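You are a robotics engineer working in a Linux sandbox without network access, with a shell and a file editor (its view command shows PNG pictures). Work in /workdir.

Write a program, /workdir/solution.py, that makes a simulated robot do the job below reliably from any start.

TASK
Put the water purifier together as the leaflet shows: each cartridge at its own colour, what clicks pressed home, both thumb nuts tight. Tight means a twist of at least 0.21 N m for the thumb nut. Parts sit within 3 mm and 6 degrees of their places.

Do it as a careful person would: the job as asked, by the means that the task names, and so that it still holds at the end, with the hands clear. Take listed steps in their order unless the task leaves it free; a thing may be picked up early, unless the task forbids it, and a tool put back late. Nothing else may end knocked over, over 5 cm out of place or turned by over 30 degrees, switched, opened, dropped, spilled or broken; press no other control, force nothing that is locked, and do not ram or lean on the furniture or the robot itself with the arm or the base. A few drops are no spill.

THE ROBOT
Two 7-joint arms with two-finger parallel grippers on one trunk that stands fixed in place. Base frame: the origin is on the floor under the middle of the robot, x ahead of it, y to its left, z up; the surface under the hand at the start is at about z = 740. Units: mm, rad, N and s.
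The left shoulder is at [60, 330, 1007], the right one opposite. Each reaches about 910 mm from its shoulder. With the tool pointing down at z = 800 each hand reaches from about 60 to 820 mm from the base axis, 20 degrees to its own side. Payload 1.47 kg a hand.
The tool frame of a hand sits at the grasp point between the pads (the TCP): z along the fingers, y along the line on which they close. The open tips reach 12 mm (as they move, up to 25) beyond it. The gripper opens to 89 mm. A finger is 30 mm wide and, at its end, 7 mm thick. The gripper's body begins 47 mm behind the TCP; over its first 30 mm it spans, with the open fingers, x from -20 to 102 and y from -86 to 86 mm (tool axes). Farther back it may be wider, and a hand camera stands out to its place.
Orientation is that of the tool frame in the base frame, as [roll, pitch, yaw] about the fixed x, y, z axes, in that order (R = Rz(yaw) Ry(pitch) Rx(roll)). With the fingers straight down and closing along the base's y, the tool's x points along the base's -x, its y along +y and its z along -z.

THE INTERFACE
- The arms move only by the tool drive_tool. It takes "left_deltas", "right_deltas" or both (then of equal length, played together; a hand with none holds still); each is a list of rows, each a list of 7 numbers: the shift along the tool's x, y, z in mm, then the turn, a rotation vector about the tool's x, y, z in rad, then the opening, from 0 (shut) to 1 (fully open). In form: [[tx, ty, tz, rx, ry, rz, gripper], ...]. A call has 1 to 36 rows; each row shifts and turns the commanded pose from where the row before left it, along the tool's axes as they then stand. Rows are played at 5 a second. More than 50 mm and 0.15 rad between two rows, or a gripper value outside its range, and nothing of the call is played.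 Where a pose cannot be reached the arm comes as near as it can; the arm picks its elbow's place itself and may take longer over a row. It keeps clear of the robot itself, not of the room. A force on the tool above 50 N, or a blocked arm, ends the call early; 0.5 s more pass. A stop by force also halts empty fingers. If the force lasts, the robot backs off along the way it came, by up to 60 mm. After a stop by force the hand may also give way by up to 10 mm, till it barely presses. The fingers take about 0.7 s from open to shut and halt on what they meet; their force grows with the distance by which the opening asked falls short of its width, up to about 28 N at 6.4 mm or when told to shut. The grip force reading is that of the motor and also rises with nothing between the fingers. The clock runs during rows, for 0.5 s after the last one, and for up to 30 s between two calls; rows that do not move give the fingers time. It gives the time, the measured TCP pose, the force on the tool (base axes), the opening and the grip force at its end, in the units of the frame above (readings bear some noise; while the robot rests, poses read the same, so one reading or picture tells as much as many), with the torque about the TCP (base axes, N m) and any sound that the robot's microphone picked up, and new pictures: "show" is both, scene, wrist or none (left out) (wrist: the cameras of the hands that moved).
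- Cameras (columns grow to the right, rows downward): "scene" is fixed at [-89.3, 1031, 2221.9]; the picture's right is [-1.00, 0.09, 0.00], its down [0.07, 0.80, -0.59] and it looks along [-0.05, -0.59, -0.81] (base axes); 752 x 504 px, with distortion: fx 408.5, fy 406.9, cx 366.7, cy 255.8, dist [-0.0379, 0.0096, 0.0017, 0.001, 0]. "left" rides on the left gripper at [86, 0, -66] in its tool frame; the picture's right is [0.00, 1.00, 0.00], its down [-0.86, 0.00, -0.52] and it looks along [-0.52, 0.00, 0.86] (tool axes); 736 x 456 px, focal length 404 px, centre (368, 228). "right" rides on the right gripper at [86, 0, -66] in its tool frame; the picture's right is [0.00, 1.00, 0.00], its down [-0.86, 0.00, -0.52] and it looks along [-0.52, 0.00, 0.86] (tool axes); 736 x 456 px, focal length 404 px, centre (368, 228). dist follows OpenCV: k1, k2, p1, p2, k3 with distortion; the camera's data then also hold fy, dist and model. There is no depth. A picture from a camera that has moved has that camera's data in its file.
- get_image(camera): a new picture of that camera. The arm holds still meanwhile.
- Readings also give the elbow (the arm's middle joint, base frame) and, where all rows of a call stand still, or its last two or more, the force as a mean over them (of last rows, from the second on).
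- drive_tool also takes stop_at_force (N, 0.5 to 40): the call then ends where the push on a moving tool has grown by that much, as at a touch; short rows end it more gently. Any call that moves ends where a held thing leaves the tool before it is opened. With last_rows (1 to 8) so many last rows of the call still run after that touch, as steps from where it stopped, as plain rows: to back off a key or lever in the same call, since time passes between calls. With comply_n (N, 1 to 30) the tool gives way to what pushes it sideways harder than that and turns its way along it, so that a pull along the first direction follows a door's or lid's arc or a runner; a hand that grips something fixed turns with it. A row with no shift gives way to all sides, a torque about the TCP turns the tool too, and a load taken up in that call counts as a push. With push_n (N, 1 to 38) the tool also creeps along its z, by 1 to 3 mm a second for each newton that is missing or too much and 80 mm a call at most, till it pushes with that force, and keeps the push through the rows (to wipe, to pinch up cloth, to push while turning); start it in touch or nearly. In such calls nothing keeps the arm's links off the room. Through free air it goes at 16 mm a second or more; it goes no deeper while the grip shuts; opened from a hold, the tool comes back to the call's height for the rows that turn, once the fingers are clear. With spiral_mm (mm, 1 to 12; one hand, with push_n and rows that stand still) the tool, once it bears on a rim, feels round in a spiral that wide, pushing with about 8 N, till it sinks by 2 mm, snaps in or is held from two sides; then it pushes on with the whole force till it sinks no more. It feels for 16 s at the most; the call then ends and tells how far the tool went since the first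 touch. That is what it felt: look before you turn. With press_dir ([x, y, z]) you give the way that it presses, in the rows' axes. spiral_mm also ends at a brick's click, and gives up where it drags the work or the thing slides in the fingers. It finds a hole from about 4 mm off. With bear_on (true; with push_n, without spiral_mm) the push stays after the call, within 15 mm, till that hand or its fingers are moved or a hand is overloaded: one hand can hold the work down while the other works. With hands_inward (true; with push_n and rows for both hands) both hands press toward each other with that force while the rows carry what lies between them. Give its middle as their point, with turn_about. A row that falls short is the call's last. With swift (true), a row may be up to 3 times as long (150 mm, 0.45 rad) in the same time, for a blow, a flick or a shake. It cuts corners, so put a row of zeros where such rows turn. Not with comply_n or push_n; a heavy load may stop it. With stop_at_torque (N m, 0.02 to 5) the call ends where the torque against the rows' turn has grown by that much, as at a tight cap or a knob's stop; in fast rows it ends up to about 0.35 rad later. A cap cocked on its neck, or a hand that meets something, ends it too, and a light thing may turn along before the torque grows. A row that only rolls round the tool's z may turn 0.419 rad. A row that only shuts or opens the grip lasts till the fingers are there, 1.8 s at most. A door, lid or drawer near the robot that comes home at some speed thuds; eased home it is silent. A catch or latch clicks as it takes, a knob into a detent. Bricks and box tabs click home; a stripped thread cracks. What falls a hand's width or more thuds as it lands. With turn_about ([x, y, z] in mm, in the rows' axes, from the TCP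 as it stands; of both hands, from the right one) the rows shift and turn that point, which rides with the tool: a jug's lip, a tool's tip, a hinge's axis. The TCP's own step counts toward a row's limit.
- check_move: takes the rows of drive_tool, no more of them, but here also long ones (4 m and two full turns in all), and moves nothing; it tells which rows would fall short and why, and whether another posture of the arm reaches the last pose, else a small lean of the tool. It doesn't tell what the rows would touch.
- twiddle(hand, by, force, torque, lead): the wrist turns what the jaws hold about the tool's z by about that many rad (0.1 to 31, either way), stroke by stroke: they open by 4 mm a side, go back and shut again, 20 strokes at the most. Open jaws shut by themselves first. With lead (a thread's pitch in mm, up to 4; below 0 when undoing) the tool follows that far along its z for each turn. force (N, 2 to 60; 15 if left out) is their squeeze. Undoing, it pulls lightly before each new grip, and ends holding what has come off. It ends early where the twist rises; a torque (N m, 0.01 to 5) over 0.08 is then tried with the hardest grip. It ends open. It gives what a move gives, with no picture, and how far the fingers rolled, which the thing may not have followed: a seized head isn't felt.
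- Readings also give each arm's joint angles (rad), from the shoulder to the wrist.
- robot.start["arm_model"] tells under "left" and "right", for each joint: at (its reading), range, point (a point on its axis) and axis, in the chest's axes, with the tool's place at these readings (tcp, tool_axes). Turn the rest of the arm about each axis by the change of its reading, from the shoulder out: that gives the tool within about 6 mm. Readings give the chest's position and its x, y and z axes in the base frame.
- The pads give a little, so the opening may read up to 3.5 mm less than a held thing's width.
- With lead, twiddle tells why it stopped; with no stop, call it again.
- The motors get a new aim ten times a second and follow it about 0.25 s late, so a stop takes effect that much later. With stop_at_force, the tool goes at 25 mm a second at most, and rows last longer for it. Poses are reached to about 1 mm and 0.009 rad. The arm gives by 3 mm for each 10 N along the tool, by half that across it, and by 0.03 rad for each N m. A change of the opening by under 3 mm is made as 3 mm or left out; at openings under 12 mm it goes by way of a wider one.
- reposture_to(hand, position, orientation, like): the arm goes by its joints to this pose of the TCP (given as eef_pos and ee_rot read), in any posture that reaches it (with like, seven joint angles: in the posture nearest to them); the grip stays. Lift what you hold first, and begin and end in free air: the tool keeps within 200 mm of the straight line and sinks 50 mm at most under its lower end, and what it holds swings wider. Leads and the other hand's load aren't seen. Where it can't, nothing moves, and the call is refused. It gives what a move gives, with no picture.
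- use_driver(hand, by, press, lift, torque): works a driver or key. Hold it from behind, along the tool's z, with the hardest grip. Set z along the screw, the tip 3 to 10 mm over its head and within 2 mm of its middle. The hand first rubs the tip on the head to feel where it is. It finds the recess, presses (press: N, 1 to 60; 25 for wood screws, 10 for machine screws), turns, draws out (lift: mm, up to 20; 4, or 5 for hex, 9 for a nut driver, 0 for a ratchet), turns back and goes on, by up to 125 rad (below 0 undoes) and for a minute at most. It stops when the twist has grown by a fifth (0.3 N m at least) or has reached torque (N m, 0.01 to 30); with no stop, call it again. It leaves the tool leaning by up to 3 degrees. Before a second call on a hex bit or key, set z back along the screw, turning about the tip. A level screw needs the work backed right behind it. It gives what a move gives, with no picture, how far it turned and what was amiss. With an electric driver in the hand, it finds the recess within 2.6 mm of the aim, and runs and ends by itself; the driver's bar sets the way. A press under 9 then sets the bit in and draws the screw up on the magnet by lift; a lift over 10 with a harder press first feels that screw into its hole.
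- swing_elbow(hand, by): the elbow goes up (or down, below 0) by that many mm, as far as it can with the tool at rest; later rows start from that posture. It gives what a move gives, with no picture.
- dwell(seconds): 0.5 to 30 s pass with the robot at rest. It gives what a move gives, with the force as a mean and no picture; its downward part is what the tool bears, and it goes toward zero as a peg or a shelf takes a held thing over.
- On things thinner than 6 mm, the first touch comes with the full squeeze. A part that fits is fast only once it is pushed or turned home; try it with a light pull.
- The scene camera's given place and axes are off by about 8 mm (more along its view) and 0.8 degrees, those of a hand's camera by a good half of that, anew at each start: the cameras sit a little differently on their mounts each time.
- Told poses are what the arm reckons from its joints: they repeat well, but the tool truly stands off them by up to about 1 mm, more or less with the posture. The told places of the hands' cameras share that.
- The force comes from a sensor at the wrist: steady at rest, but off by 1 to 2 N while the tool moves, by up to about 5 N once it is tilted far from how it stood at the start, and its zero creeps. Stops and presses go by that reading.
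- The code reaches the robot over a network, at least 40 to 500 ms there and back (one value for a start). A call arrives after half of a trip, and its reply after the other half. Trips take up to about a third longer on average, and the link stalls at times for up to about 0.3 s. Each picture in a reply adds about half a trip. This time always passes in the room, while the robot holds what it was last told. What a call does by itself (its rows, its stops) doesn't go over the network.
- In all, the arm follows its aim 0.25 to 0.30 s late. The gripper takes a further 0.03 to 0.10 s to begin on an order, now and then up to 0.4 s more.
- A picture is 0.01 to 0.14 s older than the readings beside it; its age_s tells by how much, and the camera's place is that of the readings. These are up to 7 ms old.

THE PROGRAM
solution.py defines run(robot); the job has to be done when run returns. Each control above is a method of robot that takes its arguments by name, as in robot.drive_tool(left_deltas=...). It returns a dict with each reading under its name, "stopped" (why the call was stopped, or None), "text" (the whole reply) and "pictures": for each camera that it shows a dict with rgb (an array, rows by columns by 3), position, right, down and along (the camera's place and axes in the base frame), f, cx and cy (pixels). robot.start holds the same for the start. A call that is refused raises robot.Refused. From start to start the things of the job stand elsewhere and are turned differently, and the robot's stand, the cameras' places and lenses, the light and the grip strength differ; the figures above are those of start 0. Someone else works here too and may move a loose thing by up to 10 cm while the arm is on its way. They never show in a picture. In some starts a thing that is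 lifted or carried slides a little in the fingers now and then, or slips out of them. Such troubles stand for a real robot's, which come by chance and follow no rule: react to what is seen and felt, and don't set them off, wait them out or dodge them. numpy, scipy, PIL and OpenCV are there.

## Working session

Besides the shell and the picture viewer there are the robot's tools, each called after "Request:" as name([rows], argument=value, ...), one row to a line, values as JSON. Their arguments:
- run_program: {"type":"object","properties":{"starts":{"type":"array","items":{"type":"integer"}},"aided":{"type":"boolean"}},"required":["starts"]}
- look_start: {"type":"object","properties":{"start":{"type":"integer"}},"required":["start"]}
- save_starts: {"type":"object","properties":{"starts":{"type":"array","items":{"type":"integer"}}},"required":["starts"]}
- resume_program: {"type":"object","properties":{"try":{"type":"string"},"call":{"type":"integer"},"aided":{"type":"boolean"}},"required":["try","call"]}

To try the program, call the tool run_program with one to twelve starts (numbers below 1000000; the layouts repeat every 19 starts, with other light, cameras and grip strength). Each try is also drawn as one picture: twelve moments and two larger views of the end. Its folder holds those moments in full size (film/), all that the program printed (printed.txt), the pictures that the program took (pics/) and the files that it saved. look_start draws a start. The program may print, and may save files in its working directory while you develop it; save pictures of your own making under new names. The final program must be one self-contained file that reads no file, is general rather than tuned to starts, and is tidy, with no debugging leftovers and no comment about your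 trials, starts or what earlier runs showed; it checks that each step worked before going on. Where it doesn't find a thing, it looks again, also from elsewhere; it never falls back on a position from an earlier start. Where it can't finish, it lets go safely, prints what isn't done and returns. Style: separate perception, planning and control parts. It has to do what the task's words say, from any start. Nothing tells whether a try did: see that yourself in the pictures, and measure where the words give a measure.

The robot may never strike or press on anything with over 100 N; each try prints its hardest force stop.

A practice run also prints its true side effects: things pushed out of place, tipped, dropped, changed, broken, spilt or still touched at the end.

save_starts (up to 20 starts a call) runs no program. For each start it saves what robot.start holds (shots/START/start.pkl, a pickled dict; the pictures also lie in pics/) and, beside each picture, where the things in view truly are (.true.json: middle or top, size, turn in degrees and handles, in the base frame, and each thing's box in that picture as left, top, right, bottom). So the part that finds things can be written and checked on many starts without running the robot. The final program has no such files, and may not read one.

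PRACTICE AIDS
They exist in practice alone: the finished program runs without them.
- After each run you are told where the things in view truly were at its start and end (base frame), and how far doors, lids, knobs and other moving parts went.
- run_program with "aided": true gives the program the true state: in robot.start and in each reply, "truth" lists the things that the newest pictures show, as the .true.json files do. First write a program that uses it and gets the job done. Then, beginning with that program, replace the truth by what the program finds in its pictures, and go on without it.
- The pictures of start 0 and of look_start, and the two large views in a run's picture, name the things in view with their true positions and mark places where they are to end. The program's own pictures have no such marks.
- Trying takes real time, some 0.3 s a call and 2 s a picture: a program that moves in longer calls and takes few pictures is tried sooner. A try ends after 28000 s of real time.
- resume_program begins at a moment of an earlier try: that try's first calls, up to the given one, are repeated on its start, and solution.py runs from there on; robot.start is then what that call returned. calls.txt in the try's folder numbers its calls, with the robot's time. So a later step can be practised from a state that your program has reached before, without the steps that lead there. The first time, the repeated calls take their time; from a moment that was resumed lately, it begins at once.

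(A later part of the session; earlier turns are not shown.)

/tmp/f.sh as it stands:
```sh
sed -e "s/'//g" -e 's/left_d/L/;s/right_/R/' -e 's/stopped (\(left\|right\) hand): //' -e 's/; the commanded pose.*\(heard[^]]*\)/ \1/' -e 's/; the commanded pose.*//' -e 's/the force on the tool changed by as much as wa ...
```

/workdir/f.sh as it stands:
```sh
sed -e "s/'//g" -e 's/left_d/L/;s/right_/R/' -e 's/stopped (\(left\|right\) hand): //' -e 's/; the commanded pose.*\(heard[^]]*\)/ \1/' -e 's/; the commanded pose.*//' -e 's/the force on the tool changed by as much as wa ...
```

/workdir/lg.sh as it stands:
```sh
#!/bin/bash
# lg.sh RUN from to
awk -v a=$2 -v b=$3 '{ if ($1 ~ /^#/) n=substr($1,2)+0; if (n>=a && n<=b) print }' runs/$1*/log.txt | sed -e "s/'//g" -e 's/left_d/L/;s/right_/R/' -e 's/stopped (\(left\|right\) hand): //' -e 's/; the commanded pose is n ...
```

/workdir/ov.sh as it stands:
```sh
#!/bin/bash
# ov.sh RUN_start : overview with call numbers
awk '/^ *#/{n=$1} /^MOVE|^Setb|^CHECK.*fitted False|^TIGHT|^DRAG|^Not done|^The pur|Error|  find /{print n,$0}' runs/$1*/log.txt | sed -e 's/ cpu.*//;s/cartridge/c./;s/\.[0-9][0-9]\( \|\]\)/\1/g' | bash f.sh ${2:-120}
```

```bash
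cd /workdir && ./lg.sh 030_start47 161 295 400 | grep -v route | bash f.sh 150
```

```text
 #161 t348.4 drive {R: 1x[0,0,0,0,0,0,0.38],show: wrist} -> [644.8,52.4,924.6] F [0,-0.2,0.5] Tz 0.01 w 34.4
 track base agree 0.98 due 1795 shift [ 0.26 0.1 -0.1 ] turn [-0.01 -0.01 0. ] at [609.66 13.53 822.15]
 track link agree 0.90 due 550 shift [0.04 0.02 0.76] turn [0.1 0.25 0.11] at [646.27 73.41 860.77]
CHECK link clicked True fitted True
MOVE bar left goal cost 1.7+0.4+0.5 lean 22 20 from [754.84 13.9 763.06] to [646.14 13.37 870.36]
 #162 t350 drive {L: 1x[0,0,0,0,0,0,0.38]} -> [280.1,449.8,1079.9] F [1.4,-0.1,-0.2] Tz -0.02 w 34.4
 #163 t352.5 repos {positi: [280,-450,1080],like: [-0.5,-0.78,0,2.36,0,1.56,-0.5]} -> [279.8,-450,1079.5] F [0,-0.1,0] Tz 0 w 34.4 q [-0.48,-0.78,-0.0
 #164 t355.8 repos {positi: [735.93,47.3,878.58],like: [0.32,0.83,0.01,1.18,0.35,0.89,1.68]} -> [736,46.2,878.3] F [2.3,0.3,-0.7] Tz -0.14 w 34.4 q [0
 #165 t358.6 drive {L: 3x[0,0,16.67,0,0,0,0.38],stop_a: 10} -> [744.1,30.5,832.3] F [1.9,-0.2,-0.7] Tz -0.11 w 34.4
 #166 t359.4 drive {L: 1x[0,0,0,0,0,0,0.38],show: wrist} -> [743.9,30.6,831.8] F [2.1,-0.1,-0.6] Tz -0.12 w 34.4
 track bar agree 0.99 due 839 shift [ 1.02 -0.66 -0.97] turn [-0.49 1.22 -0.17] at [755.86 13.23 762.09]
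 #167 t360.5 drive {L: 1x[0.37,2.25,6.24,0.02,-0.01,-0.01,0.38]} -> [746.6,28.7,827.1] F [2.3,0.1,-0.4] Tz -0.14 w 34.4
 #168 t363.5 drive {L: 12x[-0,0,3.75,0,0,0,0.38],stop_a: 6} -> [753.6,12,784.9] F [1.9,0,-0.2] Tz -0.13 w 34.4
 #169 t364.5 drive {L: 1x[0,0,0,0,0,0,0]} -> [753.6,12.1,784.8] F [1.9,0.1,-0.2] Tz -0.13 w 26.3
 #170 t366.1 drive {L: 5x[-1.73,0.74,-4.63,0,0,0,0],stop_a: 7} -> [753,12.7,809.5] F [2.1,0,-1.8] Tz -0.14 w 26.3
 #171 t366.9 drive {L: 1x[0,0,0,0,0,0,0],show: wrist} -> [753.1,12.5,809.4] F [2.1,0,-1.8] Tz -0.13 w 26.3
 track bar agree 0.99 due 907 shift [-1.67 1.38 1.46] turn [ 0.29 -0.04 0.41] at [756.99 11.53 786.3 ]
 #172 t368.2 drive {L: 2x[-8.72,3.26,-22.52,-0,0,0,0]} -> [751.9,12.2,858] F [2.2,0,-1.9] Tz -0.14 w 26.3
 #173 t369.6 repos {positi: [643.5,14.04,985.31],like: [0.42,0.49,-0.01,1.41,0.33,1.04,1.83]} -> [643,13.4,985.8] F [2,0.2,-0.9] Tz -0.14 w 26.3 q [0.
 #174 t372.2 drive {L: 3x[5.64,-1.5,15.61,0,0,0,0],stop_a: 10} -> [643.2,13.6,934.9] F [2.4,0.1,-1.2] Tz -0.15 w 26.3
 #175 t373 drive {L: 1x[0,0,0,0,0,0,0],show: wrist} -> [643.3,13.8,935.2] F [2.3,0,-1.5] Tz -0.15 w 26.3
 track bar agree 0.99 due 907 shift [-0.4 0.02 0.24] turn [-0.36 -0.03 0.12] at [646.04 12.65 911.64]
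 track base agree 0.98 due 1685 shift [-0.2 0.2 0.77] turn [-0.05 0.1 -0.02] at [609.46 13.73 822.91]
 #176 t374.1 drive {L: 2x[1.88,-0.37,4.19,0,-0,-0,0]} -> [643.5,15,926] F [2.3,-0.1,-1.3] Tz -0.13 w 26.3
 #177 t375.8 drive {L: 16x[0.67,-0.16,1.85,0,0,-0,0],stop_a: 5,comply: 3} -> [643.9,14.2,921.3] F [1.8,0,0.6] Tz -0.06 w 26.3 q ["stopped in row 6: FO
 #178 t380.6 drive {L: 3x[0,0,0,0,0,0,0],push_n: 10,spiral: 3,press_: [0.34,-0.08,0.94]} -> [644.7,13.1,896.5] F [2.3,-0.8,-0.2] Tz -0.12 w 25.9 q [th
 #179 t381.9 drive {L: 7x[0.62,-0.14,1.69,0,0,0,0],stop_a: 6,comply: 3} -> [644.7,13.2,896.5] F [2,-0.4,0.5] Tz -0.07 w 25.9 q ["stopped in row 4: FOR
 #180 t382.9 drive {L: 1x[0,0,0,0,0,0,0.4]} -> [644.6,13.2,896.4] F [2.3,-0.2,-0.1] Tz -0.14 w 35.5
 #181 t384.4 drive {L: 4x[0,0,-12.5,0,0,0,0.4]} -> [641.3,31,943.5] F [2.6,-0.3,0] Tz -0.15 w 35.5
 #182 t385.2 drive {L: 1x[0,0,0,0,0,0,0.4],show: wrist} -> [641.2,31,943.2] F [2.5,-0.2,-0.3] Tz -0.14 w 35.5
 track base agree 0.99 due 1649 shift [0.08 0.15 0.08] turn [ 0.03 -0. -0.03] at [609.53 13.89 823. ]
 track bar agree 0.99 due 780 shift [ 0.67 -0.45 -2.71] turn [-0.72 0.76 -0.03] at [646.77 13.25 871.44]
CHECK bar clicked False fitted False
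MOVE bar left goal cost 0+0.4+0.3 lean 1 0 from [646.77 13.25 871.44] to [646.09 13.7 871.15]
 #183 t387.4 repos {positi: [647.7,13.93,936.74],like: [0.49,0.77,0,1.01,0.02,1.37,2.05]} -> [647.8,13.7,936.8] F [1.5,-0.4,0.1] Tz -0.02 w 35.5 q [0.
 #184 t388.4 drive {L: 1x[0,0,0,0,0,0,0.5]} -> [647.5,13.8,937] F [1.6,-0.1,0.2] Tz -0.02 w 44.4
 #185 t389.2 drive {L: 1x[0,0,0,0,0,0,0.5],show: wrist} -> [647.5,13.8,936.9] F [1.6,-0.1,0.2] Tz -0.02 w 44.4
 track bar agree 0.99 due 883 shift [-0.37 -1.23 -0.38] turn [0.45 0.02 0.15] at [646.4 12.01 871.06]
 #186 t392.5 drive {L: 13x[-0.13,-0.03,3.88,0,0,-0,0.5],stop_a: 6} -> [646.9,12.7,885.9] F [1.6,-0.1,0.1] Tz -0.03 w 44.4
 #187 t393.5 drive {L: 1x[0,0,0,0,0,0,0]} -> [646.7,12.7,886] F [0.9,0.1,0.2] Tz -0.04 w 25.5
 #188 t396.8 drive {L: 13x[-0,-0.03,-1.92,0,0,0,0],stop_a: 7} -> [647.3,11.9,910.8] F [0.1,0.1,-0.1] Tz 0 w 25.5
 #189 t397.6 drive {L: 1x[0,0,0,0,0,0,0],show: wrist} -> [647.1,12,910.6] F [0.9,-0.1,-0.4] Tz 0.01 w 25.5
 track bar agree 0.99 due 672 shift [ 0. 0.27 -0.31] turn [ 0.01 0.36 -0.1 ] at [647.24 11.57 896.03]
 #190 t398.9 drive {L: 2x[9.22,-17.6,-14.34,0,-0,0,0]} -> [612.5,31.6,939.5] F [1.4,-0.1,-1.2] Tz -0.03 w 25.5
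 #191 t400.1 repos {positi: [645.84,14.4,952.29],like: [0.49,0.75,0,1,0,1.39,2.06]} -> [645.5,14.8,952.2] F [1.7,0.2,-1] Tz -0.03 w 25.5 q [0.51,0.75,
 #192 t401.7 drive {L: 2x[0.05,0.01,12.5,0,0,0,0],stop_a: 10} -> [646.1,14.4,926.8] F [1.3,-0.1,-1.1] Tz -0.01 w 25.5
 #193 t402.5 drive {L: 1x[0,0,0,0,0,0,0],show: wrist} -> [646,14.4,927.1] F [1.3,-0.2,-1.1] Tz -0.01 w 25.5
 track bar agree 0.99 due 673 shift [-0. -0.02 -0.09] turn [-0. -0.02 0.01] at [646.19 13.9 912.48]
 track base agree 0.99 due 1387 shift [ 0.11 0.22 -0.35] turn [-0.01 -0.04 0.09] at [609.64 14.11 822.65]
 #194 t403.9 drive {L: 3x[0.11,0.03,3.47,-0,0,-0,0]} -> [645.5,14.7,916.4] F [1.4,-0.2,-1.2] Tz -0.03 w 25.5
 #195 t405.6 drive {L: 16x[0.01,0,1.97,-0,0,0,0],stop_a: 5,comply: 3} -> [646.1,14.3,910.9] F [1.6,0,0.5] Tz -0.09 w 25.5 q ["stopped in row 6: FORCE
 #196 t411.5 drive {L: 3x[0,0,0,0,0,0,0],push_n: 10,spiral: 3,press_: [0.01,-0,1]} -> [645.6,11.1,886] F [1.8,-0.1,0] Tz -0.03 w 25.5 q [the left tool
 #197 t412.8 drive {L: 6x[0.03,-0,1.9,0,0,0,0],stop_a: 6,comply: 3} -> [645.6,11.1,886] F [1.2,0.3,0.5] Tz 0 w 25.5 q ["stopped in row 4: FORCE
 #198 t413.8 drive {L: 1x[0,0,0,0,0,0,0.4]} -> [645.6,11,886] F [1.8,0,-0.3] Tz -0.02 w 34.8
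 #199 t415.2 drive {L: 4x[0,0,-12.5,0,0,0,0.4]} -> [645.4,12,936.1] F [1.8,-0.1,-0.2] Tz -0.03 w 34.8
 #200 t416.1 drive {L: 1x[0,0,0,0,0,0,0.4],show: wrist} -> [645.3,11.8,936] F [1.7,0,-0.2] Tz -0.03 w 34.8
 track base agree 0.99 due 2173 shift [-0.25 -0.22 -0.24] turn [-0.02 0.07 0.03] at [609.39 13.89 822.41]
 track bar agree 0.99 due 917 shift [ 0.01 -0.88 -2.58] turn [-0.89 0.22 0.28] at [645.99 12.92 870.97]
CHECK bar clicked False fitted False
MOVE bar left goal cost 0+0.3+0.3 lean 1 0 from [645.99 12.92 870.97] to [645.97 13.81 870.55]
 #201 t421.1 repos {positi: [646.35,13.84,936.27],like: [0.49,0.75,0,1.05,0.02,1.34,-1.08]} -> [646.6,13.6,935.6] F [1.5,0,0] Tz -0.03 w 34.8 q [0.48,
 #202 t422.2 drive {L: 1x[0,0,0,0,0,0,0.5]} -> [646.6,13.7,935.6] F [1.5,-0.1,0] Tz -0.03 w 44
 #203 t423 drive {L: 1x[0,0,0,0,0,0,0.5],show: wrist} -> [646.6,13.7,935.6] F [1.5,0,0] Tz -0.03 w 44
 track bar agree 0.90 due 906 shift [-0.7 0.12 0.2 ] turn [-0.47 0.02 -0.05] at [645.29 13.04 871.17]
 find bar False cpu 4.2
 #204 t428.5 drive {L: 1x[0,0,0,0,0,0,1]} -> [646.5,13.5,936.6] F [1.5,0.1,-0.1] Tz -0.02 w 88.8
 #205 t430.6 repos {positi: [611.89,32.61,959],like: [0.49,0.23,0,2.01,0.04,0.36,-0.07]} -> [611.4,32.8,958.8] F [2,0.1,-1.1] Tz -0.1 w 88.8 q [0.52,0
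 #206 t431.4 drive {L: 1x[0,0,0,0,0,0,1],show: wrist} -> [611.6,32.6,958.5] F [1.8,0.2,-1.3] Tz -0.1 w 88.8
 #207 t432.7 drive {R: 1x[0,0,0,0,0,0,1]} -> [280,-449.8,1079.8] F [0.1,-0.1,0.4] Tz 0 w 88.4
 #208 t434.9 repos {positi: [280,450,1080],like: [-0.5,-0.78,-0,2.36,-0,1.56,-0.5]} -> [279.5,449.9,1079.5] F [1.5,-0.1,-0.1] Tz -0.01 w 88.8 q [-0.49
 #209 t438.7 repos {positi: [645.99,-35.49,956.99],like: [0.5,0.77,-0,0.94,-0.09,1.48,2.08]} -> [646.5,-35.6,957.1] F [0.1,-0.2,0.6] Tz -0.01 w 88.4 q
 #210 t439.5 drive {R: 1x[0,0,0,0,0,0,1],show: wrist} -> [645.6,-35.4,957] F [0.2,-0.1,0.5] Tz 0.01 w 88.4
 find bar True [808.93 63. 803.49] up [ 0.27 -0.39 0.88] agree 0.77 cpu 6.3
DRAG bar left cost 7.5 lean 25 from [808.93 63. 803.49] by [-42.43 42.43 0. ]
 #211 t448.1 drive {L: 1x[0,0,0,0,0,0,0]} -> [279.6,449.8,1079.6] F [1.6,-0.2,-0.3] Tz -0.02 w 0
 #212 t451.9 repos {positi: [280,-450,1080],like: [-0.5,-0.78,0,2.36,0,1.56,-0.5]} -> [279.7,-450.3,1079.6] F [0.2,-0.3,0.4] Tz 0 w 88.4 q [-0.48,-0.7
 #213 t455.7 repos {positi: [780.94,63,878.82],like: [0.4,0.88,-0.01,1.13,-0.23,0.73,2.1]} -> [780.5,62.8,878.7] F [1.2,0.2,-1.3] Tz -0.03 w 0 q [0.42
 #214 t456.5 drive {L: 1x[0,0,0,0,0,0,0],show: wrist} -> [780.5,62.9,878.7] F [1.3,0.2,-1.4] Tz -0.03 w 0
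 track bar agree 0.49 due 505 shift [ 1.36 0.44 -0.01] turn [-0.03 0.34 0.17] at [810.29 63.44 803.48]
 find bar False cpu 1.1
 #215 t459.2 drive {L: 1x[0,0,0,0,0,0,1]} -> [780.5,62.9,878.8] F [1.2,0.2,-1.4] Tz -0.03 w 88.8
 #216 t461.8 repos {positi: [769.56,63,959],like: [0.41,0.69,-0.01,1.27,-0.31,0.69,0.59]} -> [769.4,62.7,958.7] F [1.2,0.4,-1.5] Tz -0.04 w 88.8 q [0.
 #217 t462.6 drive {L: 1x[0,0,0,0,0,0,1],show: wrist} -> [769.4,62.7,958.7] F [1,0.3,-1.6] Tz -0.03 w 88.8
 #218 t464.8 repos {positi: [703.87,63,933.53],like: [0.47,0.46,-0.08,1.78,-1.38,0.28,1.66]} -> [703.3,63.1,933.6] F [0.7,0.2,-1.9] Tz -0.03 w 88.8 q 
 #219 t465.6 drive {L: 1x[0,0,0,0,0,0,1],show: wrist} -> [703.6,63.3,933.5] F [0.7,0.4,-1.8] Tz -0.04 w 88.8
 find bar False cpu 4
 find bar False cpu 4.5
 #220 t476.9 repos {positi: [623.97,303.99,1002.62],like: [0.05,-0.05,-0,2.27,-0.09,0.29,0.13]} -> [623.9,303.7,1002.2] F [1,0.2,-1.7] Tz -0.03 w 88.8
 #221 t477.7 drive {L: 1x[0,0,0,0,0,0,1],show: wrist} -> [623.8,303.7,1002.6] F [1.1,0.3,-1.5] Tz -0.04 w 88.8
 #222 t479.3 repos {positi: [449.12,263.99,1009.49],like: [0.21,-0.6,-0,2.62,-0.15,0.68,0.3]} -> [448.5,264,1009.7] F [1.1,0.2,-1.3] Tz -0.03 w 88.8 q
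 #223 t480.1 drive {L: 1x[0,0,0,0,0,0,1],show: wrist} -> [449,263.9,1010] F [1.4,0.1,-1.3] Tz -0.02 w 88.8
 #224 t482.8 repos {positi: [646.66,286.58,972.23],like: [0.04,0.37,0,1.56,0.11,1.18,-1.22]} -> [646.9,286.2,971.4] F [2,-0.3,-0.4] Tz -0.04 w 88.8 q 
 #225 t483.6 drive {L: 1x[0,0,0,0,0,0,1],show: wrist} -> [646.7,286.1,971.9] F [1.9,-0.3,-0.2] Tz -0.04 w 88.8
 #226 t484.7 drive {L: 1x[0.68,0.6,-24.64,0,-0,0,1]} -> [645.7,288.5,997.2] F [1.8,-0.2,-0.2] Tz -0.05 w 88.8
 #227 t486.6 repos {positi: [594.22,102.17,930.07],like: [0.17,0.27,0.02,1.98,1.06,0.88,-1.92]} -> [594.5,102.3,929.7] F [3.1,0,0.3] Tz -0.35 w 88.8 q
 #228 t487.4 drive {L: 1x[0,0,0,0,0,0,1],show: wrist} -> [594.6,102.5,929.8] F [3,0,0.2] Tz -0.34 w 88.8
 #229 t488.6 drive {L: 2x[-6.03,16.37,-9.66,-0,0,0,1]} -> [557.9,118.8,934.2] F [3.1,-0.3,-0.1] Tz -0.36 w 88.8
 #230 t493.7 repos {positi: [609.77,125.88,933.64],like: [0.33,0.4,0,1.62,0.07,1.1,1.87]} -> [609.4,125.8,933.3] F [2.1,-0.4,0.1] Tz -0.04 w 88.8 q [0
 #231 t494.5 drive {L: 1x[0,0,0,0,0,0,1],show: wrist} -> [609.3,125.9,933.3] F [2.1,-0.3,0.1] Tz -0.03 w 88.8
 find bar True [640.63 21.75 887.57] up [-0.24 0.01 0.97] agree 0.94 cpu 0.7
MOVE bar left goal cost 0+0.5+1.1 lean 34 32 from [640.63 21.75 887.57] to [645.97 13.81 870.55]
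 #232 t496.9 drive {L: 1x[0,0,0,0,0,0,0.5]} -> [609.4,125.9,933.3] F [2.1,-0.2,0.1] Tz -0.03 w 44
 #233 t498.1 drive {L: 1x[0.93,-0.2,-24.84,-0,-0,-0,0.5]} -> [609.5,128.2,959.2] F [2.1,-0.2,0.1] Tz -0.02 w 44
 #234 t499.7 repos {positi: [655.48,49.62,948.26],like: [0.24,0.75,0,1.11,0.59,1.4,1.76]} -> [655.4,49.5,947.9] F [3.2,-0.1,0.8] Tz -0.27 w 44 q [0.23
 #235 t500.5 drive {L: 1x[0,0,0,0,0,0,0.5],show: wrist} -> [655.4,49.7,948.3] F [3.2,-0.2,0.9] Tz -0.27 w 44
 track bar agree 0.78 due 705 shift [ 4.05 -0.56 0.78] turn [ 3.83 -0.33 -0.27] at [644.68 21.19 888.35]
 find bar False cpu 3.3
 #236 t505.3 drive {L: 1x[0,0,0,0,0,0,1]} -> [655.4,49.7,948.2] F [3.2,-0.2,1] Tz -0.27 w 88.8
 #237 t508.3 repos {positi: [606.53,41.44,959],like: [0.48,0.2,0,2.05,0.06,0.35,-0.09]} -> [606.6,41.4,959.1] F [2.2,-0.5,-0.7] Tz -0.06 w 88.8 q [0.4
 #238 t509.1 drive {L: 1x[0,0,0,0,0,0,1],show: wrist} -> [606.4,41.4,959] F [2.3,0,-1] Tz -0.11 w 88.8
 #239 t511.5 repos {positi: [280,450,1080],like: [-0.5,-0.78,-0,2.36,-0,1.56,-0.5]} -> [279.9,450.1,1079.8] F [2,-0.2,-0.1] Tz 0 w 88.8 q [-0.48,-0.78
 #240 t515.3 repos {positi: [640.63,-26.66,956.99],like: [0.52,0.77,-0,0.95,-0.09,1.48,2.1]} -> [640.6,-26.3,957.2] F [0.1,-0.4,0.3] Tz 0.01 w 88.4 q 
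 #241 t516.1 drive {R: 1x[0,0,0,0,0,0,1],show: wrist} -> [640.5,-26.4,957] F [-0.3,-0.4,0.4] Tz 0 w 88.4
 find bar False cpu 9.8
 #242 t529.8 repos {positi: [280,-450,1080],like: [-0.5,-0.78,0,2.36,0,1.56,-0.5]} -> [279.8,-450.1,1079.6] F [0,0,0.7] Tz 0 w 88.4 q [-0.49,-0.78,-0.
 #243 t533.5 repos {positi: [640.63,70.17,956.99],like: [0.46,0.66,-0,1.14,-0.1,1.39,2.05]} -> [640.2,70.7,956.7] F [1.5,-0.1,0] Tz 0 w 88.8 q [0.46,0
 #244 t534.3 drive {L: 1x[0,0,0,0,0,0,1],show: wrist} -> [640.4,70.5,956.4] F [1.4,-0.1,0.3] Tz 0.01 w 88.8
 find bar True [646.49 13.27 874.07] up [0.3 0.02 0.95] agree 0.81 cpu 1.4
MOVE bar right goal cost 0+0.8+0.4 lean 27 20 from [646.49 13.27 874.07] to [645.97 13.81 870.55]
 #245 t537.5 drive {R: 1x[0,0,0,0,0,0,0.5]} -> [280.2,-449.9,1079.8] F [-0.1,-0.6,0.5] Tz 0.01 w 44.4
 #246 t541.3 repos {positi: [280,450,1080],like: [-0.5,-0.78,-0,2.36,-0,1.56,-0.5]} -> [279.6,450.2,1080] F [1.8,-0.1,0.2] Tz -0.02 w 88.8 q [-0.49,-0
 #247 t543.4 repos {positi: [626.79,-4.28,936.85],like: [0.48,0.38,0.01,1.79,0.35,0.56,-1.4]} -> [626.5,-2.8,936] F [-0.3,-0.1,0.3] Tz 0 w 44.4 q [0.4
 #248 t544.2 drive {R: 1x[0,0,0,0,0,0,0.5],show: wrist} -> [627.1,-4.2,936.8] F [0,-0.6,0.5] Tz 0.04 w 44.4
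 track bar agree 0.99 due 857 shift [-0.51 0.01 -1.15] turn [-0.83 -0.08 0.01] at [645.98 13.29 872.91]
 #249 t547.6 drive {R: 13x[0.04,-0.07,3.92,0,-0,-0,0.5],stop_a: 6} -> [639.9,13.5,891.2] F [0,-0.3,0.5] Tz 0.02 w 44.4
 #250 t549.3 drive {R: 1x[0,0,0,0,0,0,0]} -> [639.7,13.5,891.4] F [-0.3,-0.6,0.9] Tz 0.05 w 26.3
 #251 t552.7 drive {R: 13x[0.63,0.58,-1.72,0,0,0,0],stop_a: 7} -> [639.9,13.1,915.8] F [0,-0.3,-1.1] Tz 0.01 w 26.3
 #252 t553.5 drive {R: 1x[0,0,0,0,0,0,0],show: wrist} -> [640,13.3,916.3] F [0,-0.5,-0.8] Tz 0.03 w 26.3
 track bar agree 0.98 due 578 shift [-0.64 -0.14 0.96] turn [ 0.01 -0.44 -0.04] at [646.06 12.69 896.16]
 #253 t554.8 drive {R: 2x[-3.1,-11.75,-22.02,-0,0,0,0]} -> [606.7,-8.2,945.9] F [0.2,-0.3,-0.9] Tz 0.04 w 26.3
 #254 t556.3 repos {positi: [646.15,14.16,957.69],like: [0.43,0.63,0,1.25,0.36,1.13,-1.27]} -> [645.7,14.4,956.9] F [0.1,-0.4,-0.9] Tz 0.02 w 26.3 q [
 #255 t558 drive {R: 2x[-4.38,0.02,11.71,0,0,0,0],stop_a: 10} -> [646.1,14.6,932.6] F [0,-0.5,-0.7] Tz 0.01 w 26.3
 #256 t558.8 drive {R: 1x[0,0,0,0,0,0,0],show: wrist} -> [646.1,14.5,933] F [0,-0.5,-0.9] Tz 0.01 w 26.3
 track bar agree 0.98 due 587 shift [-0.47 -0.05 0.7 ] turn [-0.01 -0.13 0.02] at [646.1 13.46 911.41]
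 track base agree 0.98 due 1793 shift [ 0.4 -0.63 -0.1 ] turn [-0.04 0.01 -0.04] at [609.79 13.26 822.3 ]
 #257 t559.9 drive {R: 2x[-1.85,0.24,4.27,0,0,0,0]} -> [646.4,13.4,923.4] F [0.1,-0.5,-0.5] Tz 0.02 w 26.3
 #258 t562.5 drive {R: 16x[-0.69,0,1.84,0,0,0,0],stop_a: 5,comply: 3} -> [645.9,13.6,909.4] F [0.1,-0.3,0.6] Tz 0 w 26.3 q ["stopped in row 10: FORCE
 #259 t563.8 drive {R: 15x[-0.66,-0,1.77,0,0,0,0],stop_a: 6,comply: 3} -> [645.8,13.7,909.3] F [0.4,-0.2,0.7] Tz 0.04 w 26.3 q ["stopped in row 4: FOR
 #260 t565.8 drive {R: 7x[1.21,0.11,-3.22,0,0,0,0],stop_a: 10} -> [646.8,13.7,933] F [0.1,-0.3,-0.8] Tz 0.01 w 26.3
 #261 t566.6 drive {R: 1x[0,0,0,0,0,0,0],show: wrist} -> [646.9,13.8,932.6] F [0,-0.5,-0.8] Tz 0.01 w 26.3
 track bar agree 0.98 due 574 shift [ 0.09 -0.08 -0.14] turn [-0.06 -0.09 0.13] at [646.88 13.36 911.24]
 track base agree 0.98 due 1815 shift [0.09 0.54 0.04] turn [ 0.02 0.02 -0.01] at [609.88 13.8 822.34]
 #262 t568 drive {R: 3x[-1.06,0.07,3.21,0,0,-0,0]} -> [647.2,14.5,923.1] F [0.2,-0.4,-0.8] Tz 0.03 w 26.3
 #263 t570.4 drive {R: 16x[-0.7,0,1.84,0,0,-0,0],stop_a: 5,comply: 3} -> [645.9,14.8,909.5] F [-0.1,-0.3,0.6] Tz 0.08 w 26.3 q ["stopped in row 10: FO
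 #264 t571.7 drive {R: 15x[-0.67,-0,1.78,0,0,0,0],stop_a: 6,comply: 3} -> [645.9,14.9,909.3] F [0.1,-0.3,0.6] Tz 0.05 w 26.3 q ["stopped in row 4: FOR
 #265 t573.5 drive {R: 6x[1.29,0.14,-3.78,0,0,0,0],stop_a: 10} -> [646.8,14.1,933] F [0,-0.5,-0.9] Tz 0 w 26.3
 #266 t574.3 drive {R: 1x[0,0,0,0,0,0,0],show: wrist} -> [646.8,14.1,932.6] F [0.2,-0.5,-1.1] Tz 0.01 w 26.3
 track bar agree 0.98 due 586 shift [-0.05 0.03 0.08] turn [-0.01 -0.04 0.03] at [646.6 13.63 911.34]
 track base agree 0.99 due 1800 shift [ 0.07 -0.03 0.01] turn [-0.03 0.03 0.02] at [609.95 13.76 822.35]
 #267 t575.5 drive {R: 2x[-1.74,0.05,4.64,0,0,-0,0]} -> [646.8,14.4,922.6] F [0.3,-0.5,-0.8] Tz 0.02 w 26.3
 #268 t578 drive {R: 16x[-0.7,0.01,1.84,0,0,0,0],stop_a: 5,comply: 3} -> [646.1,15.1,909.2] F [-0.2,-0.5,0.4] Tz 0.1 w 26.3 q ["stopped in row 10: FOR
 #269 t579.3 drive {R: 15x[-0.66,-0,1.76,0,0,0,0],stop_a: 6,comply: 3} -> [646.1,15.1,909] F [0.4,-0.3,0.4] Tz 0.1 w 26.3 q ["stopped in row 4: FORCE
 #270 t581.3 drive {R: 7x[1.1,0.1,-3.3,0,0,0,0],stop_a: 10} -> [646.9,14.4,933.4] F [0.5,-0.7,-1.1] Tz 0.04 w 26.3
 #271 t582.1 drive {R: 1x[0,0,0,0,0,0,0],show: wrist} -> [647,14.4,933.4] F [0.4,-0.5,-0.9] Tz 0.03 w 26.3
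 track bar agree 0.98 due 586 shift [-0.06 0.01 0.09] turn [-0. 0.16 0.01] at [646.99 13.61 911.66]
 track base agree 0.99 due 1803 shift [ 0.08 -0.15 -0.12] turn [ 0.01 -0. -0.01] at [610.02 13.61 822.22]
 #272 t583.5 drive {R: 3x[-1.21,0.03,3.12,-0,-0,0,0]} -> [646.1,13.9,923.8] F [0.1,-0.7,-0.6] Tz 0.01 w 26.3
 #273 t585.9 drive {R: 16x[-0.69,0.01,1.84,0,0,0,0],stop_a: 5,comply: 3} -> [646,14.4,909.1] F [-0.3,-0.7,0.6] Tz 0.06 w 26.3 q ["stopped in row 10: F
 #274 t587.2 drive {R: 15x[-0.66,-0,1.75,0,0,0,0],stop_a: 6,comply: 3} -> [646,14.5,908.9] F [0.1,-0.5,0.6] Tz 0.09 w 26.3 q ["stopped in row 4: FORCE
 #275 t589.2 drive {R: 7x[1.17,0.13,-3.29,0,0,0,0],stop_a: 10} -> [646.9,14.3,933.4] F [0.2,-0.4,-1.1] Tz 0.02 w 26.3
Setback: the bar would not go in
 #276 t591 drive {R: 6x[1.5,-0.01,-3.9,-0,-0,0,0],stop_a: 12} -> [646.8,14.9,958.9] F [0.1,-0.4,-0.9] Tz 0.01 w 26.3
 #277 t593.2 repos {positi: [380.23,40.55,835.66],like: [0.86,0.15,-0.04,2.35,0.61,0.44,-1.29]} -> [380.2,40.6,835.4] F [0.1,-0.6,-0.7] Tz 0.01 w 26.3
 #278 t594.8 drive {R: 2x[-4.39,0,11.7,0,0,0,0],stop_a: 10} -> [380.4,40.7,810.2] F [0.3,-0.5,-0.5] Tz 0.03 w 26.3
 #279 t598.9 drive {R: 21x[-1,0.01,2.71,-0,-0,0,0],stop_a: 5} -> [380.8,41.1,768.3] F [-0.1,-1.2,1.1] Tz 0.02 w 26.3 q ["stopped in row 17: FORCE
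 #280 t599.9 drive {R: 1x[0,0,0,0,0,0,0.41]} -> [380.8,41.1,768.3] F [0.4,-0.5,0.5] Tz 0.03 w 36.6
 #281 t601.3 drive {R: 4x[0,-0,-12.5,0,0,0,0.41]} -> [380,23.3,815.4] F [0.2,-0.5,0.5] Tz 0.02 w 36.6
 #282 t603.6 repos {positi: [280,-450,1080],like: [-0.5,-0.78,0,2.36,0,1.56,-0.5]} -> [279.7,-450.5,1080.2] F [0.1,-0.1,0.5] Tz -0.02 w 36.6 q [-0.49,
 #283 t606.7 repos {positi: [575.75,33.35,953.92],like: [0.52,0.14,0,2.14,0,0.32,-0]} -> [575.7,34.6,954.6] F [2.3,-0.1,-0.9] Tz -0.1 w 88.8 q [0.5,0.
 #284 t608.3 drive {L: 1x[0,0,0,0,0,0,1],show: wrist} -> [575.6,33.1,953.8] F [1.8,-0.1,-0.8] Tz -0.08 w 88.8
 #285 t609.6 drive {R: 1x[0,0,0,0,0,0,1]} -> [280,-450.3,1080] F [0.3,-0.4,0.5] Tz 0 w 88.8
 #286 t611.9 repos {positi: [280,450,1080],like: [-0.5,-0.78,-0,2.36,-0,1.56,-0.5]} -> [279.4,450.3,1079.9] F [2,-0.6,0.4] Tz -0.02 w 88.8 q [-0.48,-0
 #287 t615.7 repos {positi: [609.84,-34.76,951.91],like: [0.53,0.61,-0,1.23,-0.09,1.36,2.12]} -> [609.6,-34.1,951.9] F [0.4,-0.6,0.4] Tz 0 w 88.8 q [0
 #288 t616.5 drive {R: 1x[0,0,0,0,0,0,1],show: wrist} -> [609.8,-34.6,952.2] F [0.6,-0.5,0.6] Tz -0.01 w 88.8
 #289 t620.5 repos {positi: [280,-450,1080],like: [-0.5,-0.78,0,2.36,0,1.56,-0.5]} -> [280,-450.2,1080] F [0.4,-0.7,0.6] Tz 0 w 88.8 q [-0.49,-0.78,-0
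 #290 t623.6 repos {positi: [341.21,40.49,959],like: [0.99,-0.4,-0.01,2.58,-0.68,0.76,1.44]} -> [341.3,40,958.7] F [1.2,0,-1.1] Tz 0 w 88.8 q [0.96,-0
 #291 t624.4 drive {L: 1x[0,0,0,0,0,0,1],show: wrist} -> [341.3,40.2,959.1] F [1.4,-0.1,-0.9] Tz 0.01 w 88.8
 #292 t627.6 repos {positi: [280,450,1080],like: [-0.5,-0.78,-0,2.36,-0,1.56,-0.5]} -> [279.4,449.9,1080] F [2,-0.2,0.2] Tz -0.01 w 88.8 q [-0.49,-0.7
 #293 t631.7 repos {positi: [380.58,-7.93,956.99],like: [0.82,0.02,-0,2.03,-0.08,1.17,2.43]} -> [380.3,-7,956.7] F [0.2,-0.5,0.7] Tz 0 w 88.8 q [0.74,
 #294 t632.5 drive {R: 1x[0,0,0,0,0,0,1],show: wrist} -> [380.5,-7.4,956.8] F [0.5,-0.4,0.7] Tz -0.01 w 88.8
 find bar True [378.54 41.03 742. ] up [-0. -0. 1.] agree 0.90 cpu 0.2
MOVE bar left goal cost 3+0+0.1 lean 10 10 from [378.54 41.03 742. ] to [645.31 13.58 869.84]
 #295 t634.6 drive {L: 1x[0,0,0,0,0,0,0.5]} -> [279.5,449.8,1079.9] F [1.8,-0.4,0.4] Tz -0.02 w 44.4
```

```bash
cd /workdir && cat st.py t29.py tk.py ed.py && sed -n 1,200p devtail.py
```

```text
from dv import *
def state(run,n):
    d=pickle.load(open(glob.glob(f'runs/{run}*/s{n:03d}.pkl')[0],'rb'));sc=Scene()
    for s,(m,w) in d['eyes'].items(): sc.eyes[s].mount,sc.eyes[s].white=m,w
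    sc.base.pose,sc.board,sc.socket_paints,sc.furniture=d['base'],d['board'],d['paints'],d['furniture']
    sc.stands={(BAR_BLOCKS if b else SPOUT_HOLDER):p for b,p in d["stands"]};sc.surveyed=True
    for p,(x,l) in zip(sc.parts,d['parts']): p.pose=x
    steps=leaflet(sc.socket_paints)
    for s,(i,t) in zip([s for st in steps for s in st],d['slots']):
        if i is not None: s.part=sc.parts[i];s.part.slot=s;s.tight=t
    return sc,Planner(sc,d['start']),steps
def lean(t): return round(np.degrees(np.arccos(-t[2,2].clip(-1,1))))
def say(m): return None if m is None else f'{m.part.kind.name} {m.side} {"goal" if m.slot else "stage"} {m.grip.cost:.1f}+{m.pick.cost:.1f}+{m.drop.cost:.1f} lean {lean(m.pick.tool)} {lean(m.drop.tool)} up {m.drop.pose[2,2]:.1f} to {m.drop.pose[:3,3].round()}'
from tk import *
for a in sys.argv[1:]:
    run,n=a.split(':');n=int(n)
    for _,g,sc,part in tracks(run,n):
        if part is sc.base: continue
        d=pickle.load(open(sorted(f for f in glob.glob(f'runs/{run}*/s???.pkl') if int(f[-7:-4])<=n)[-1],'rb'));sc.board,sc.furniture=d['board'],d['furniture'];sc.surveyed=True;sc.stands={(BAR_BLOCKS if b else SPOUT_HOLDER):p for b,p in d["stands"]}
        v=runview(run,n,g)
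        G=Guess(part.kind.shape,g['pose'],[v],sc.bodies(part),FREE,lenient=True).weigh();t=time.time()
        r=sc.confirm(part,v)
        print(a,round(G.agreement,2),'holes',round(hole_evidence(G)),r,None if part.pose is None else (part.centre.round(1),round(part.agreement,2)),round(time.time()-t,1))
from dv import *
import os
import functools
@functools.lru_cache(None)
def _mt(run,side):
    e=Eye()
    for f in sorted(glob.glob(f'/workdir/runs/{run}*/k*.pkl'))[:40]:
        s,d=pickle.load(open(f,'rb'))
        if s==side:
            p=d['pictures'][s];e.steady(frame(p['position'],Rotation.from_matrix(np.stack([p['right'],p['down'],p['along']],1)).as_matrix()),tool_of(d,s))
    return e.tools
def meantools(run,side): return list(_mt(run,side))
def runview(run,n,g=None):
    side,d=pickle.load(open(glob.glob(f'/workdir/runs/{run}*/k{n:03d}.pkl')[0],'rb'))
    for p in d['pictures'].values(): p['rgb']=cv2.imdecode(p['rgb'],1)
    e=Eye();e.tools=list(g['tools']) if g and 'tools' in g else meantools(run,side)
    if g: e.mount,e.white=g['mount'],g['white']
    return view_of((side,d),{side:e})
def tracks(run,n=None):
    for f in sorted(glob.glob(f'/workdir/runs/{run}*/g{"%03d"%n if n else "???"}_*.pkl')):
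        g=pickle.load(open(f,'rb'));k=int(os.path.basename(f)[1:4]);sc=Scene();sc.base.pose=g['base']
        for p,x in zip(sc.parts,g['parts']): p.pose=x
        part=([sc.base]+sc.parts)[g['index']];part.pose=g['anchor']
        yield k,g,sc,part
if __name__=='__main__':
    run=sys.argv[1];ims=[];pal='p' in sys.argv;z=float(os.environ.get('Z',1))
    for n in [int(a) for a in sys.argv[2:] if a.isdigit()]:
        G=[];v=None
        for k,g,sc,part in tracks(run,n):
            v=runview(run,n,g);G.append(Guess(part.kind.shape,g['pose'],[v],sc.bodies(part),FREE))
        v=v or runview(run,n)
        im=draw(v,G,z=2,reach=3);im=cv2.resize(im,None,fx=z/2,fy=z/2,interpolation=cv2.INTER_AREA);cv2.putText(im,str(n),(5,20),0,.7,(255,255,0),2);ims.append(im)
        if pal: ims.append(cv2.resize(PAL[v.paints],im.shape[1::-1]))
    sheet(ims,2 if z>.75 else 3)
def sub(f,a,b):
    f='/workdir/src/'+{'a':'a_geometry','b':'b_kit','c':'c_sight','d':'d_scene','e':'e_plan','f':'f_control'}[f]+'.py'
    s=open(f).read();assert s.count(a)==1,(f,a,s.count(a));open(f,'w').write(s.replace(a,b))


# ---- development logging (not in the final file)
import sys, pickle, time as _time, traceback
np.set_printoptions(precision=2, suppress=True, linewidth=220)
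_N=[0]
def _brief(v):
    if isinstance(v,list) and v and isinstance(v[0],list): return f'{len(v)}x{np.round(v[-1],2).tolist()}'
    if isinstance(v,list): return np.round(v,2).tolist()
    return v
class _Spy:
    def __init__(s,r): s.r=r;s.start=r.start;s.Refused=r.Refused
    def __getattr__(s,name):
        def f(**kw):
            _N[0]+=1
            try: d=getattr(s.r,name)(**kw)
            except Exception as e: print(f'  #{_N[0]}',name,'REFUSED',e);raise
            side=kw.get('hand') or ('left' if 'left_deltas' in kw else 'right')
            extra=[l for l in d['text'].split('\n') if not l.startswith(('left_','right_','chest','t:','pictures')) and 'joints allow' not in l]
            print(f'  #{_N[0]} t{d["t"]}',name[:5],{k[:6]:_brief(v) for k,v in kw.items() if k not in('orientation','hand')},'->',d[side+'_eef_pos'],'F',d[side+'_contact_force'],'Tz',d[side+'_wrist_torque'][2],'w',d[side+'_gripper_width'],'q',np.round(d[side+'_joint angles'],2).tolist() if name!='drive_tool' else '',extra,flush=True)
            if d.get('pictures'):
                d2=dict(d);d2['pictures']={c:dict(p,rgb=cv2.imencode('.png',np.ascontiguousarray(p['rgb'],np.uint8))[1]) for c,p in d['pictures'].items()}
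                pickle.dump((side,d2),open('k%03d.pkl'%_N[0],'wb'))
            return d
        return f
def _wrap(cls,name,say):
    f=getattr(cls,name)
    def g(self,*a,**k):
        t=_time.process_time();pre=a[0].pose if a and isinstance(a[0],Part) else None
        r=f(self,*a,**k);say(self,a,r,pre,_time.process_time()-t);return r
    setattr(cls,name,g)
def _lean(t): return round(np.degrees(np.arccos(-t[2,2].clip(-1,1))))
def _track(self,a,g,pre,t):
    ax=a[4] if len(a)>4 else np.eye(3);s=g.strayed()
    print(f'     track {a[0].kind.name} agree {g.agreement:.2f} due {g.due:.0f} shift {s[:3]@ax} turn {np.degrees(s[3:]@ax)} at {g.centre}')
    pickle.dump(dict(kind=a[0].kind.name,anchor=g.anchor,pose=g.pose,mount=a[1].eye.mount,white=a[1].eye.white,slack=a[2],axes=ax,base=self.base.pose,parts=[p.pose for p in self.parts],index=([self.base]+self.parts).index(a[0])),open('g%03d_%s.pkl'%(_N[0],a[0].kind.name[:4]),'wb'))
_wrap(Scene,'track',_track)
_wrap(Scene,'find',lambda s,a,r,pre,t:print(f'     find {a[0].kind.name} {r} '+(f'{a[0].centre} up {a[0].pose[2,:3]} agree {a[0].agreement:.2f}' if r else '')+f' cpu {t:.1f}'))
_wrap(Planner,'route',lambda s,a,r,pre,t:print(f'     route {None if r is None else [np.round(w[0][:3,3]).tolist() for w in r]} cpu {t:.1f}'))
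_wrap(Job,'check',lambda s,a,r,pre,t:print(f'CHECK {a[0].kind.name} clicked {s.rig.clicked} fitted {a[0].slot is not None}'))
_wrap(Job,'tighten',lambda s,a,r,pre,t:print(f'TIGHT {a[0].tight}'))
_shift=Job.shift
def _sh(self,m):
    print(f'MOVE {m.part.kind.name} {m.side} {"goal" if m.slot else "stage"} cost {m.grip.cost:.1f}+{m.pick.cost:.1f}+{m.drop.cost:.1f} lean {_lean(m.pick.tool)} {_lean(m.drop.tool)} from {m.part.centre} to {m.drop.pose[:3,3]}')
    _shift(self,m)
Job.shift=_sh
_drag=Job.drag
def _dr(self,m):
    print(f'DRAG {m.part.kind.name} {m.side} cost {m.cost:.1f} lean {_lean(m.pick.tool)} from {m.part.centre} by {(m.drop.tool-m.pick.tool)[:3,3]}')
    _drag(self,m)
Job.drag=_dr
_adv=Job.advance
def _ad(self,slots):
    sc=self.scene
    pickle.dump(dict(eyes={s:(e.mount,e.white) for s,e in sc.eyes.items()},base=sc.base.pose,board=sc.board,paints=sc.socket_paints,furniture=sc.furniture.astype(np.float32),stands=[(sh is BAR_BLOCKS,p) for sh,p in sc.stands.items()],parts=[(p.pose,p.last_pose) for p in sc.parts],slots=[(sc.parts.index(s.part) if s.part else None,s.tight) for st in self.steps for s in st],hands={s:(h.asked,h.parked) for s,h in self.hands.items()},start={k:v for k,v in _START[0].items() if k!='pictures'}),open('s%03d.pkl'%_N[0],'wb'))
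    _adv(self,slots)
Job.advance=_ad
_START=[None]
def restore(job,path):
    d=pickle.load(open(path,'rb'));sc=job.scene
    for s,(m,w) in d['eyes'].items(): sc.eyes[s].mount,sc.eyes[s].white=m,w
    sc.base.pose,sc.board,sc.socket_paints,sc.furniture=d['base'],d['board'],d['paints'],d['furniture']
    sc.stands={(BAR_BLOCKS if b else SPOUT_HOLDER):p for b,p in d["stands"]};sc.surveyed=True
    for p,(x,l) in zip(sc.parts,d['parts']): p.pose,p.last_pose=x,l
    job.steps=leaflet(sc.socket_paints)
    for s,(i,t) in zip([s for st in job.steps for s in st],d['slots']):
        if i is not None: s.part=sc.parts[i];s.part.slot=s;s.tight=t
    for s,(a,p) in d['hands'].items(): job.hands[s].asked,job.hands[s].parked=a,p
_run=run
def run(robot):
    out=sys.stdout;sys.stdout=open('log.txt','w');spy=_Spy(robot);_START[0]=robot.start
    if RESUME:
        d=pickle.load(open(RESUME,'rb'));_START[0]=d['start'];spy.start=dict(robot.start,arm_model=d['start']['arm_model']);_N[0]=int(RESUME[-7:-4])
        Job.survey=lambda self:restore(self,RESUME)
    try: _run(spy)
    except Exception: traceback.print_exc(file=sys.stdout)
    sys.stdout.close();sys.stdout=out
    L=open('log.txt').read().split('\n')
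    print('\n'.join([l[:70] for l in L if l and not l.startswith((' ','MOVE','CHECK','TIGHT'))][-5:]),'cpu',round(_time.process_time()))
```

```bash
cd /workdir && for s in 43 49; do ./ov.sh 030_start$s 130 | grep -v "^#2[0-9] find"; echo; done; for s in 44 46 48 50; do ./ov.sh 030_start$s 130 | grep -v "^#2[0-9] find\|goal cost\|TIGHT True"; echo; done
```

```text
#26 MOVE yellow c. left goal cost 0+0+0 lean 0 0 from [694 234 799] to [645 4 761]
#44 MOVE blue c. left goal cost 0+1.1+2.9 lean 45 45 from [586 265 772] to [ 645 -115 762]
#63 MOVE red c. left stage cost 0+0.4+6.9 lean 32 58 from [691 174 772] to [380. -60. 740]
#81 MOVE red c. right goal cost 0+0+0 lean 0 0 from [380 -59 791] to [ 644 -176 762]
#99 MOVE green c. left stage cost 2+1.1+8.9 lean 32 58 from [601 133 772] to [400. 20. 747]
#118 find green c. True [391 15 790] up [-0. -0. 1.] agree 0.94
#118 MOVE green c. right goal cost 0+0+0 lean 0 0 from [391 15 790] to [646 -55 761]
#137 MOVE link right goal cost 0+0+0.3 lean 10 10 from [ 736 -357 759] to [645 -25 851]
#155 MOVE link right goal cost 0+0+0.4 lean 10 10 from [ 772 -421 759] to [ 646 -144.9 851.9 ]
#165 Setback: the held thing left the tool
#171 find link True [ 759 -335 759] up [-0. -0. 1.] agree 0.93
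#171 MOVE link right goal cost 0+0+0.4 lean 10 10 from [ 759 -335 759] to [ 646 -144.9 851.9 ]
#187 MOVE bar right goal cost 1.7+0.1+0.3 lean 14 11 from [755 -85 764] to [645 -85 872]
#208 MOVE thumb nut left goal cost 0+0+0.3 lean 0 0 from [441 190 747] to [646 54 877]
#214 Setback: the fingers did not close on the thumb nut
#221 find thumb nut True [457 258 747] up [-0. -0. 1.] agree 0.97
#221 MOVE thumb nut left goal cost 0+0+0.3 lean 0 0 from [457 258 747] to [646 54 877]
#278 TIGHT True
#278 MOVE thumb nut left stage cost 0+0+4.7 lean 0 0 from [524 300 756] to [400. -20. 740]
#295 MOVE thumb nut right goal cost 0+0+0 lean 0 0 from [399 -20 748] to [ 645 -225 877.7 ]
#358 TIGHT True
#358 MOVE knob right goal cost 0+0+0.5 lean 10 10 from [ 649 -404 760] to [565 4 767]
#377 MOVE grid right goal cost 0+0+0.8 lean 10 10 from [ 500 -379 758] to [ 565 -129 761]
#396 MOVE spout right goal cost 0+0+0 lean 3 0 from [ 605 -400 800] to [ 565 -204.8 761]
#427 The purifier is put together.

#26 MOVE yellow c. left goal cost 0+0+0 lean 0 0 from [695 284 799] to [644 54 761]
#44 MOVE red c. left goal cost 0+0.2+0.6 lean 20 20 from [695 199 799] to [ 644.7 -126 761]
#63 MOVE blue c. left goal cost 0+3.5+1.1 lean 58 32 from [547 283 772] to [644 -66 761]
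#85 MOVE green c. left stage cost 2.7+0.6+6.9 lean 35 58 from [627 192 772.2 ] to [380. -60. 740]
#102 MOVE green c. left goal cost 0+0+0 lean 0 0 from [380 -60 790] to [645 -6 761]
#120 MOVE link right goal cost 0+1.7+0.4 lean 10 10 from [ 764 -439 758] to [645 -96 851]
#139 MOVE link right goal cost 1.8+0.4+2 lean 32 32 from [ 657 -307 759] to [645 25.1 851]
#160 MOVE bar right goal cost 1.7+0.2+0.2 lean 14 11 from [754 -36 763] to [644 -36 871]
#184 MOVE thumb nut left goal cost 0+0+0.3 lean 0 0 from [419 257.8 747] to [646 104 876]
#245 TIGHT True
#245 MOVE thumb nut right goal cost 0+1.3+0 lean 0 0 from [399 167 747] to [ 645 -176 877]
#256 Setback: the held thing left the tool
#265 find thumb nut True [516 52 759] up [-0 0 0.9 ] agree 0.94
#265 MOVE thumb nut right goal cost 0+0.7+0.4 lean 6 20 from [516 52 759] to [ 645 -176 877]
#327 TIGHT True
#327 MOVE knob right goal cost 0+0+0.5 lean 0 0 from [ 659 -405 760] to [566 54 766]
#346 MOVE grid right goal cost 0+0+0.8 lean 0 0 from [ 506 -384 758] to [565 -79 760]
#365 MOVE spout right goal cost 0+0+0 lean 3 0 from [ 604.3 -351. 800] to [ 565 -155 761]
#397 The purifier is put together.

#82 MOVE red c. left stage cost 2+0.6+6.9 lean 35 58 from [694.8 272 772] to [400. 20. 740]
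#177 CHECK bar clicked False fitted False
#194 CHECK bar clicked False fitted False
#197 find bar False 
#202 find bar True [646 64 874] up [0. 0. 1.] agree 0.98
#416 The purifier is put together.

#63 MOVE yellow c. left stage cost 2+1.7+5.6 lean 47 45 from [742 375 771] to [380. -40. 739]
#100 MOVE blue c. left stage cost 2+0.6+6.9 lean 35 58 from [568 338 771] to [380. -40. 739]
#157 MOVE link right stage cost 0+0+4.7 lean 0 0 from [ 722 -281 758] to [380. -40. 739]
#225 CHECK bar clicked False fitted False
#439 The purifier is put together.

#65 MOVE red c. left stage cost 0.7+0+8 lean 0 0 from [647.6 214 772] to [430.4 -60. 762]
#104 MOVE blue c. left stage cost 2.7+11.8+8.9 lean 35 58 from [618 390.3 771] to [400. 20. 746]
#123 find blue c. True [403 18 790] up [ 0. -0. 1.] agree 0.87
#396 The purifier is put together.

#83 MOVE blue c. left stage cost 2+1.1+8.9 lean 32 58 from [619 347 772] to [400. -20. 746]
#101 find blue c. True [399 -19 790] up [0. 0. 1.] agree 0.97
#377 The purifier is put together.
```

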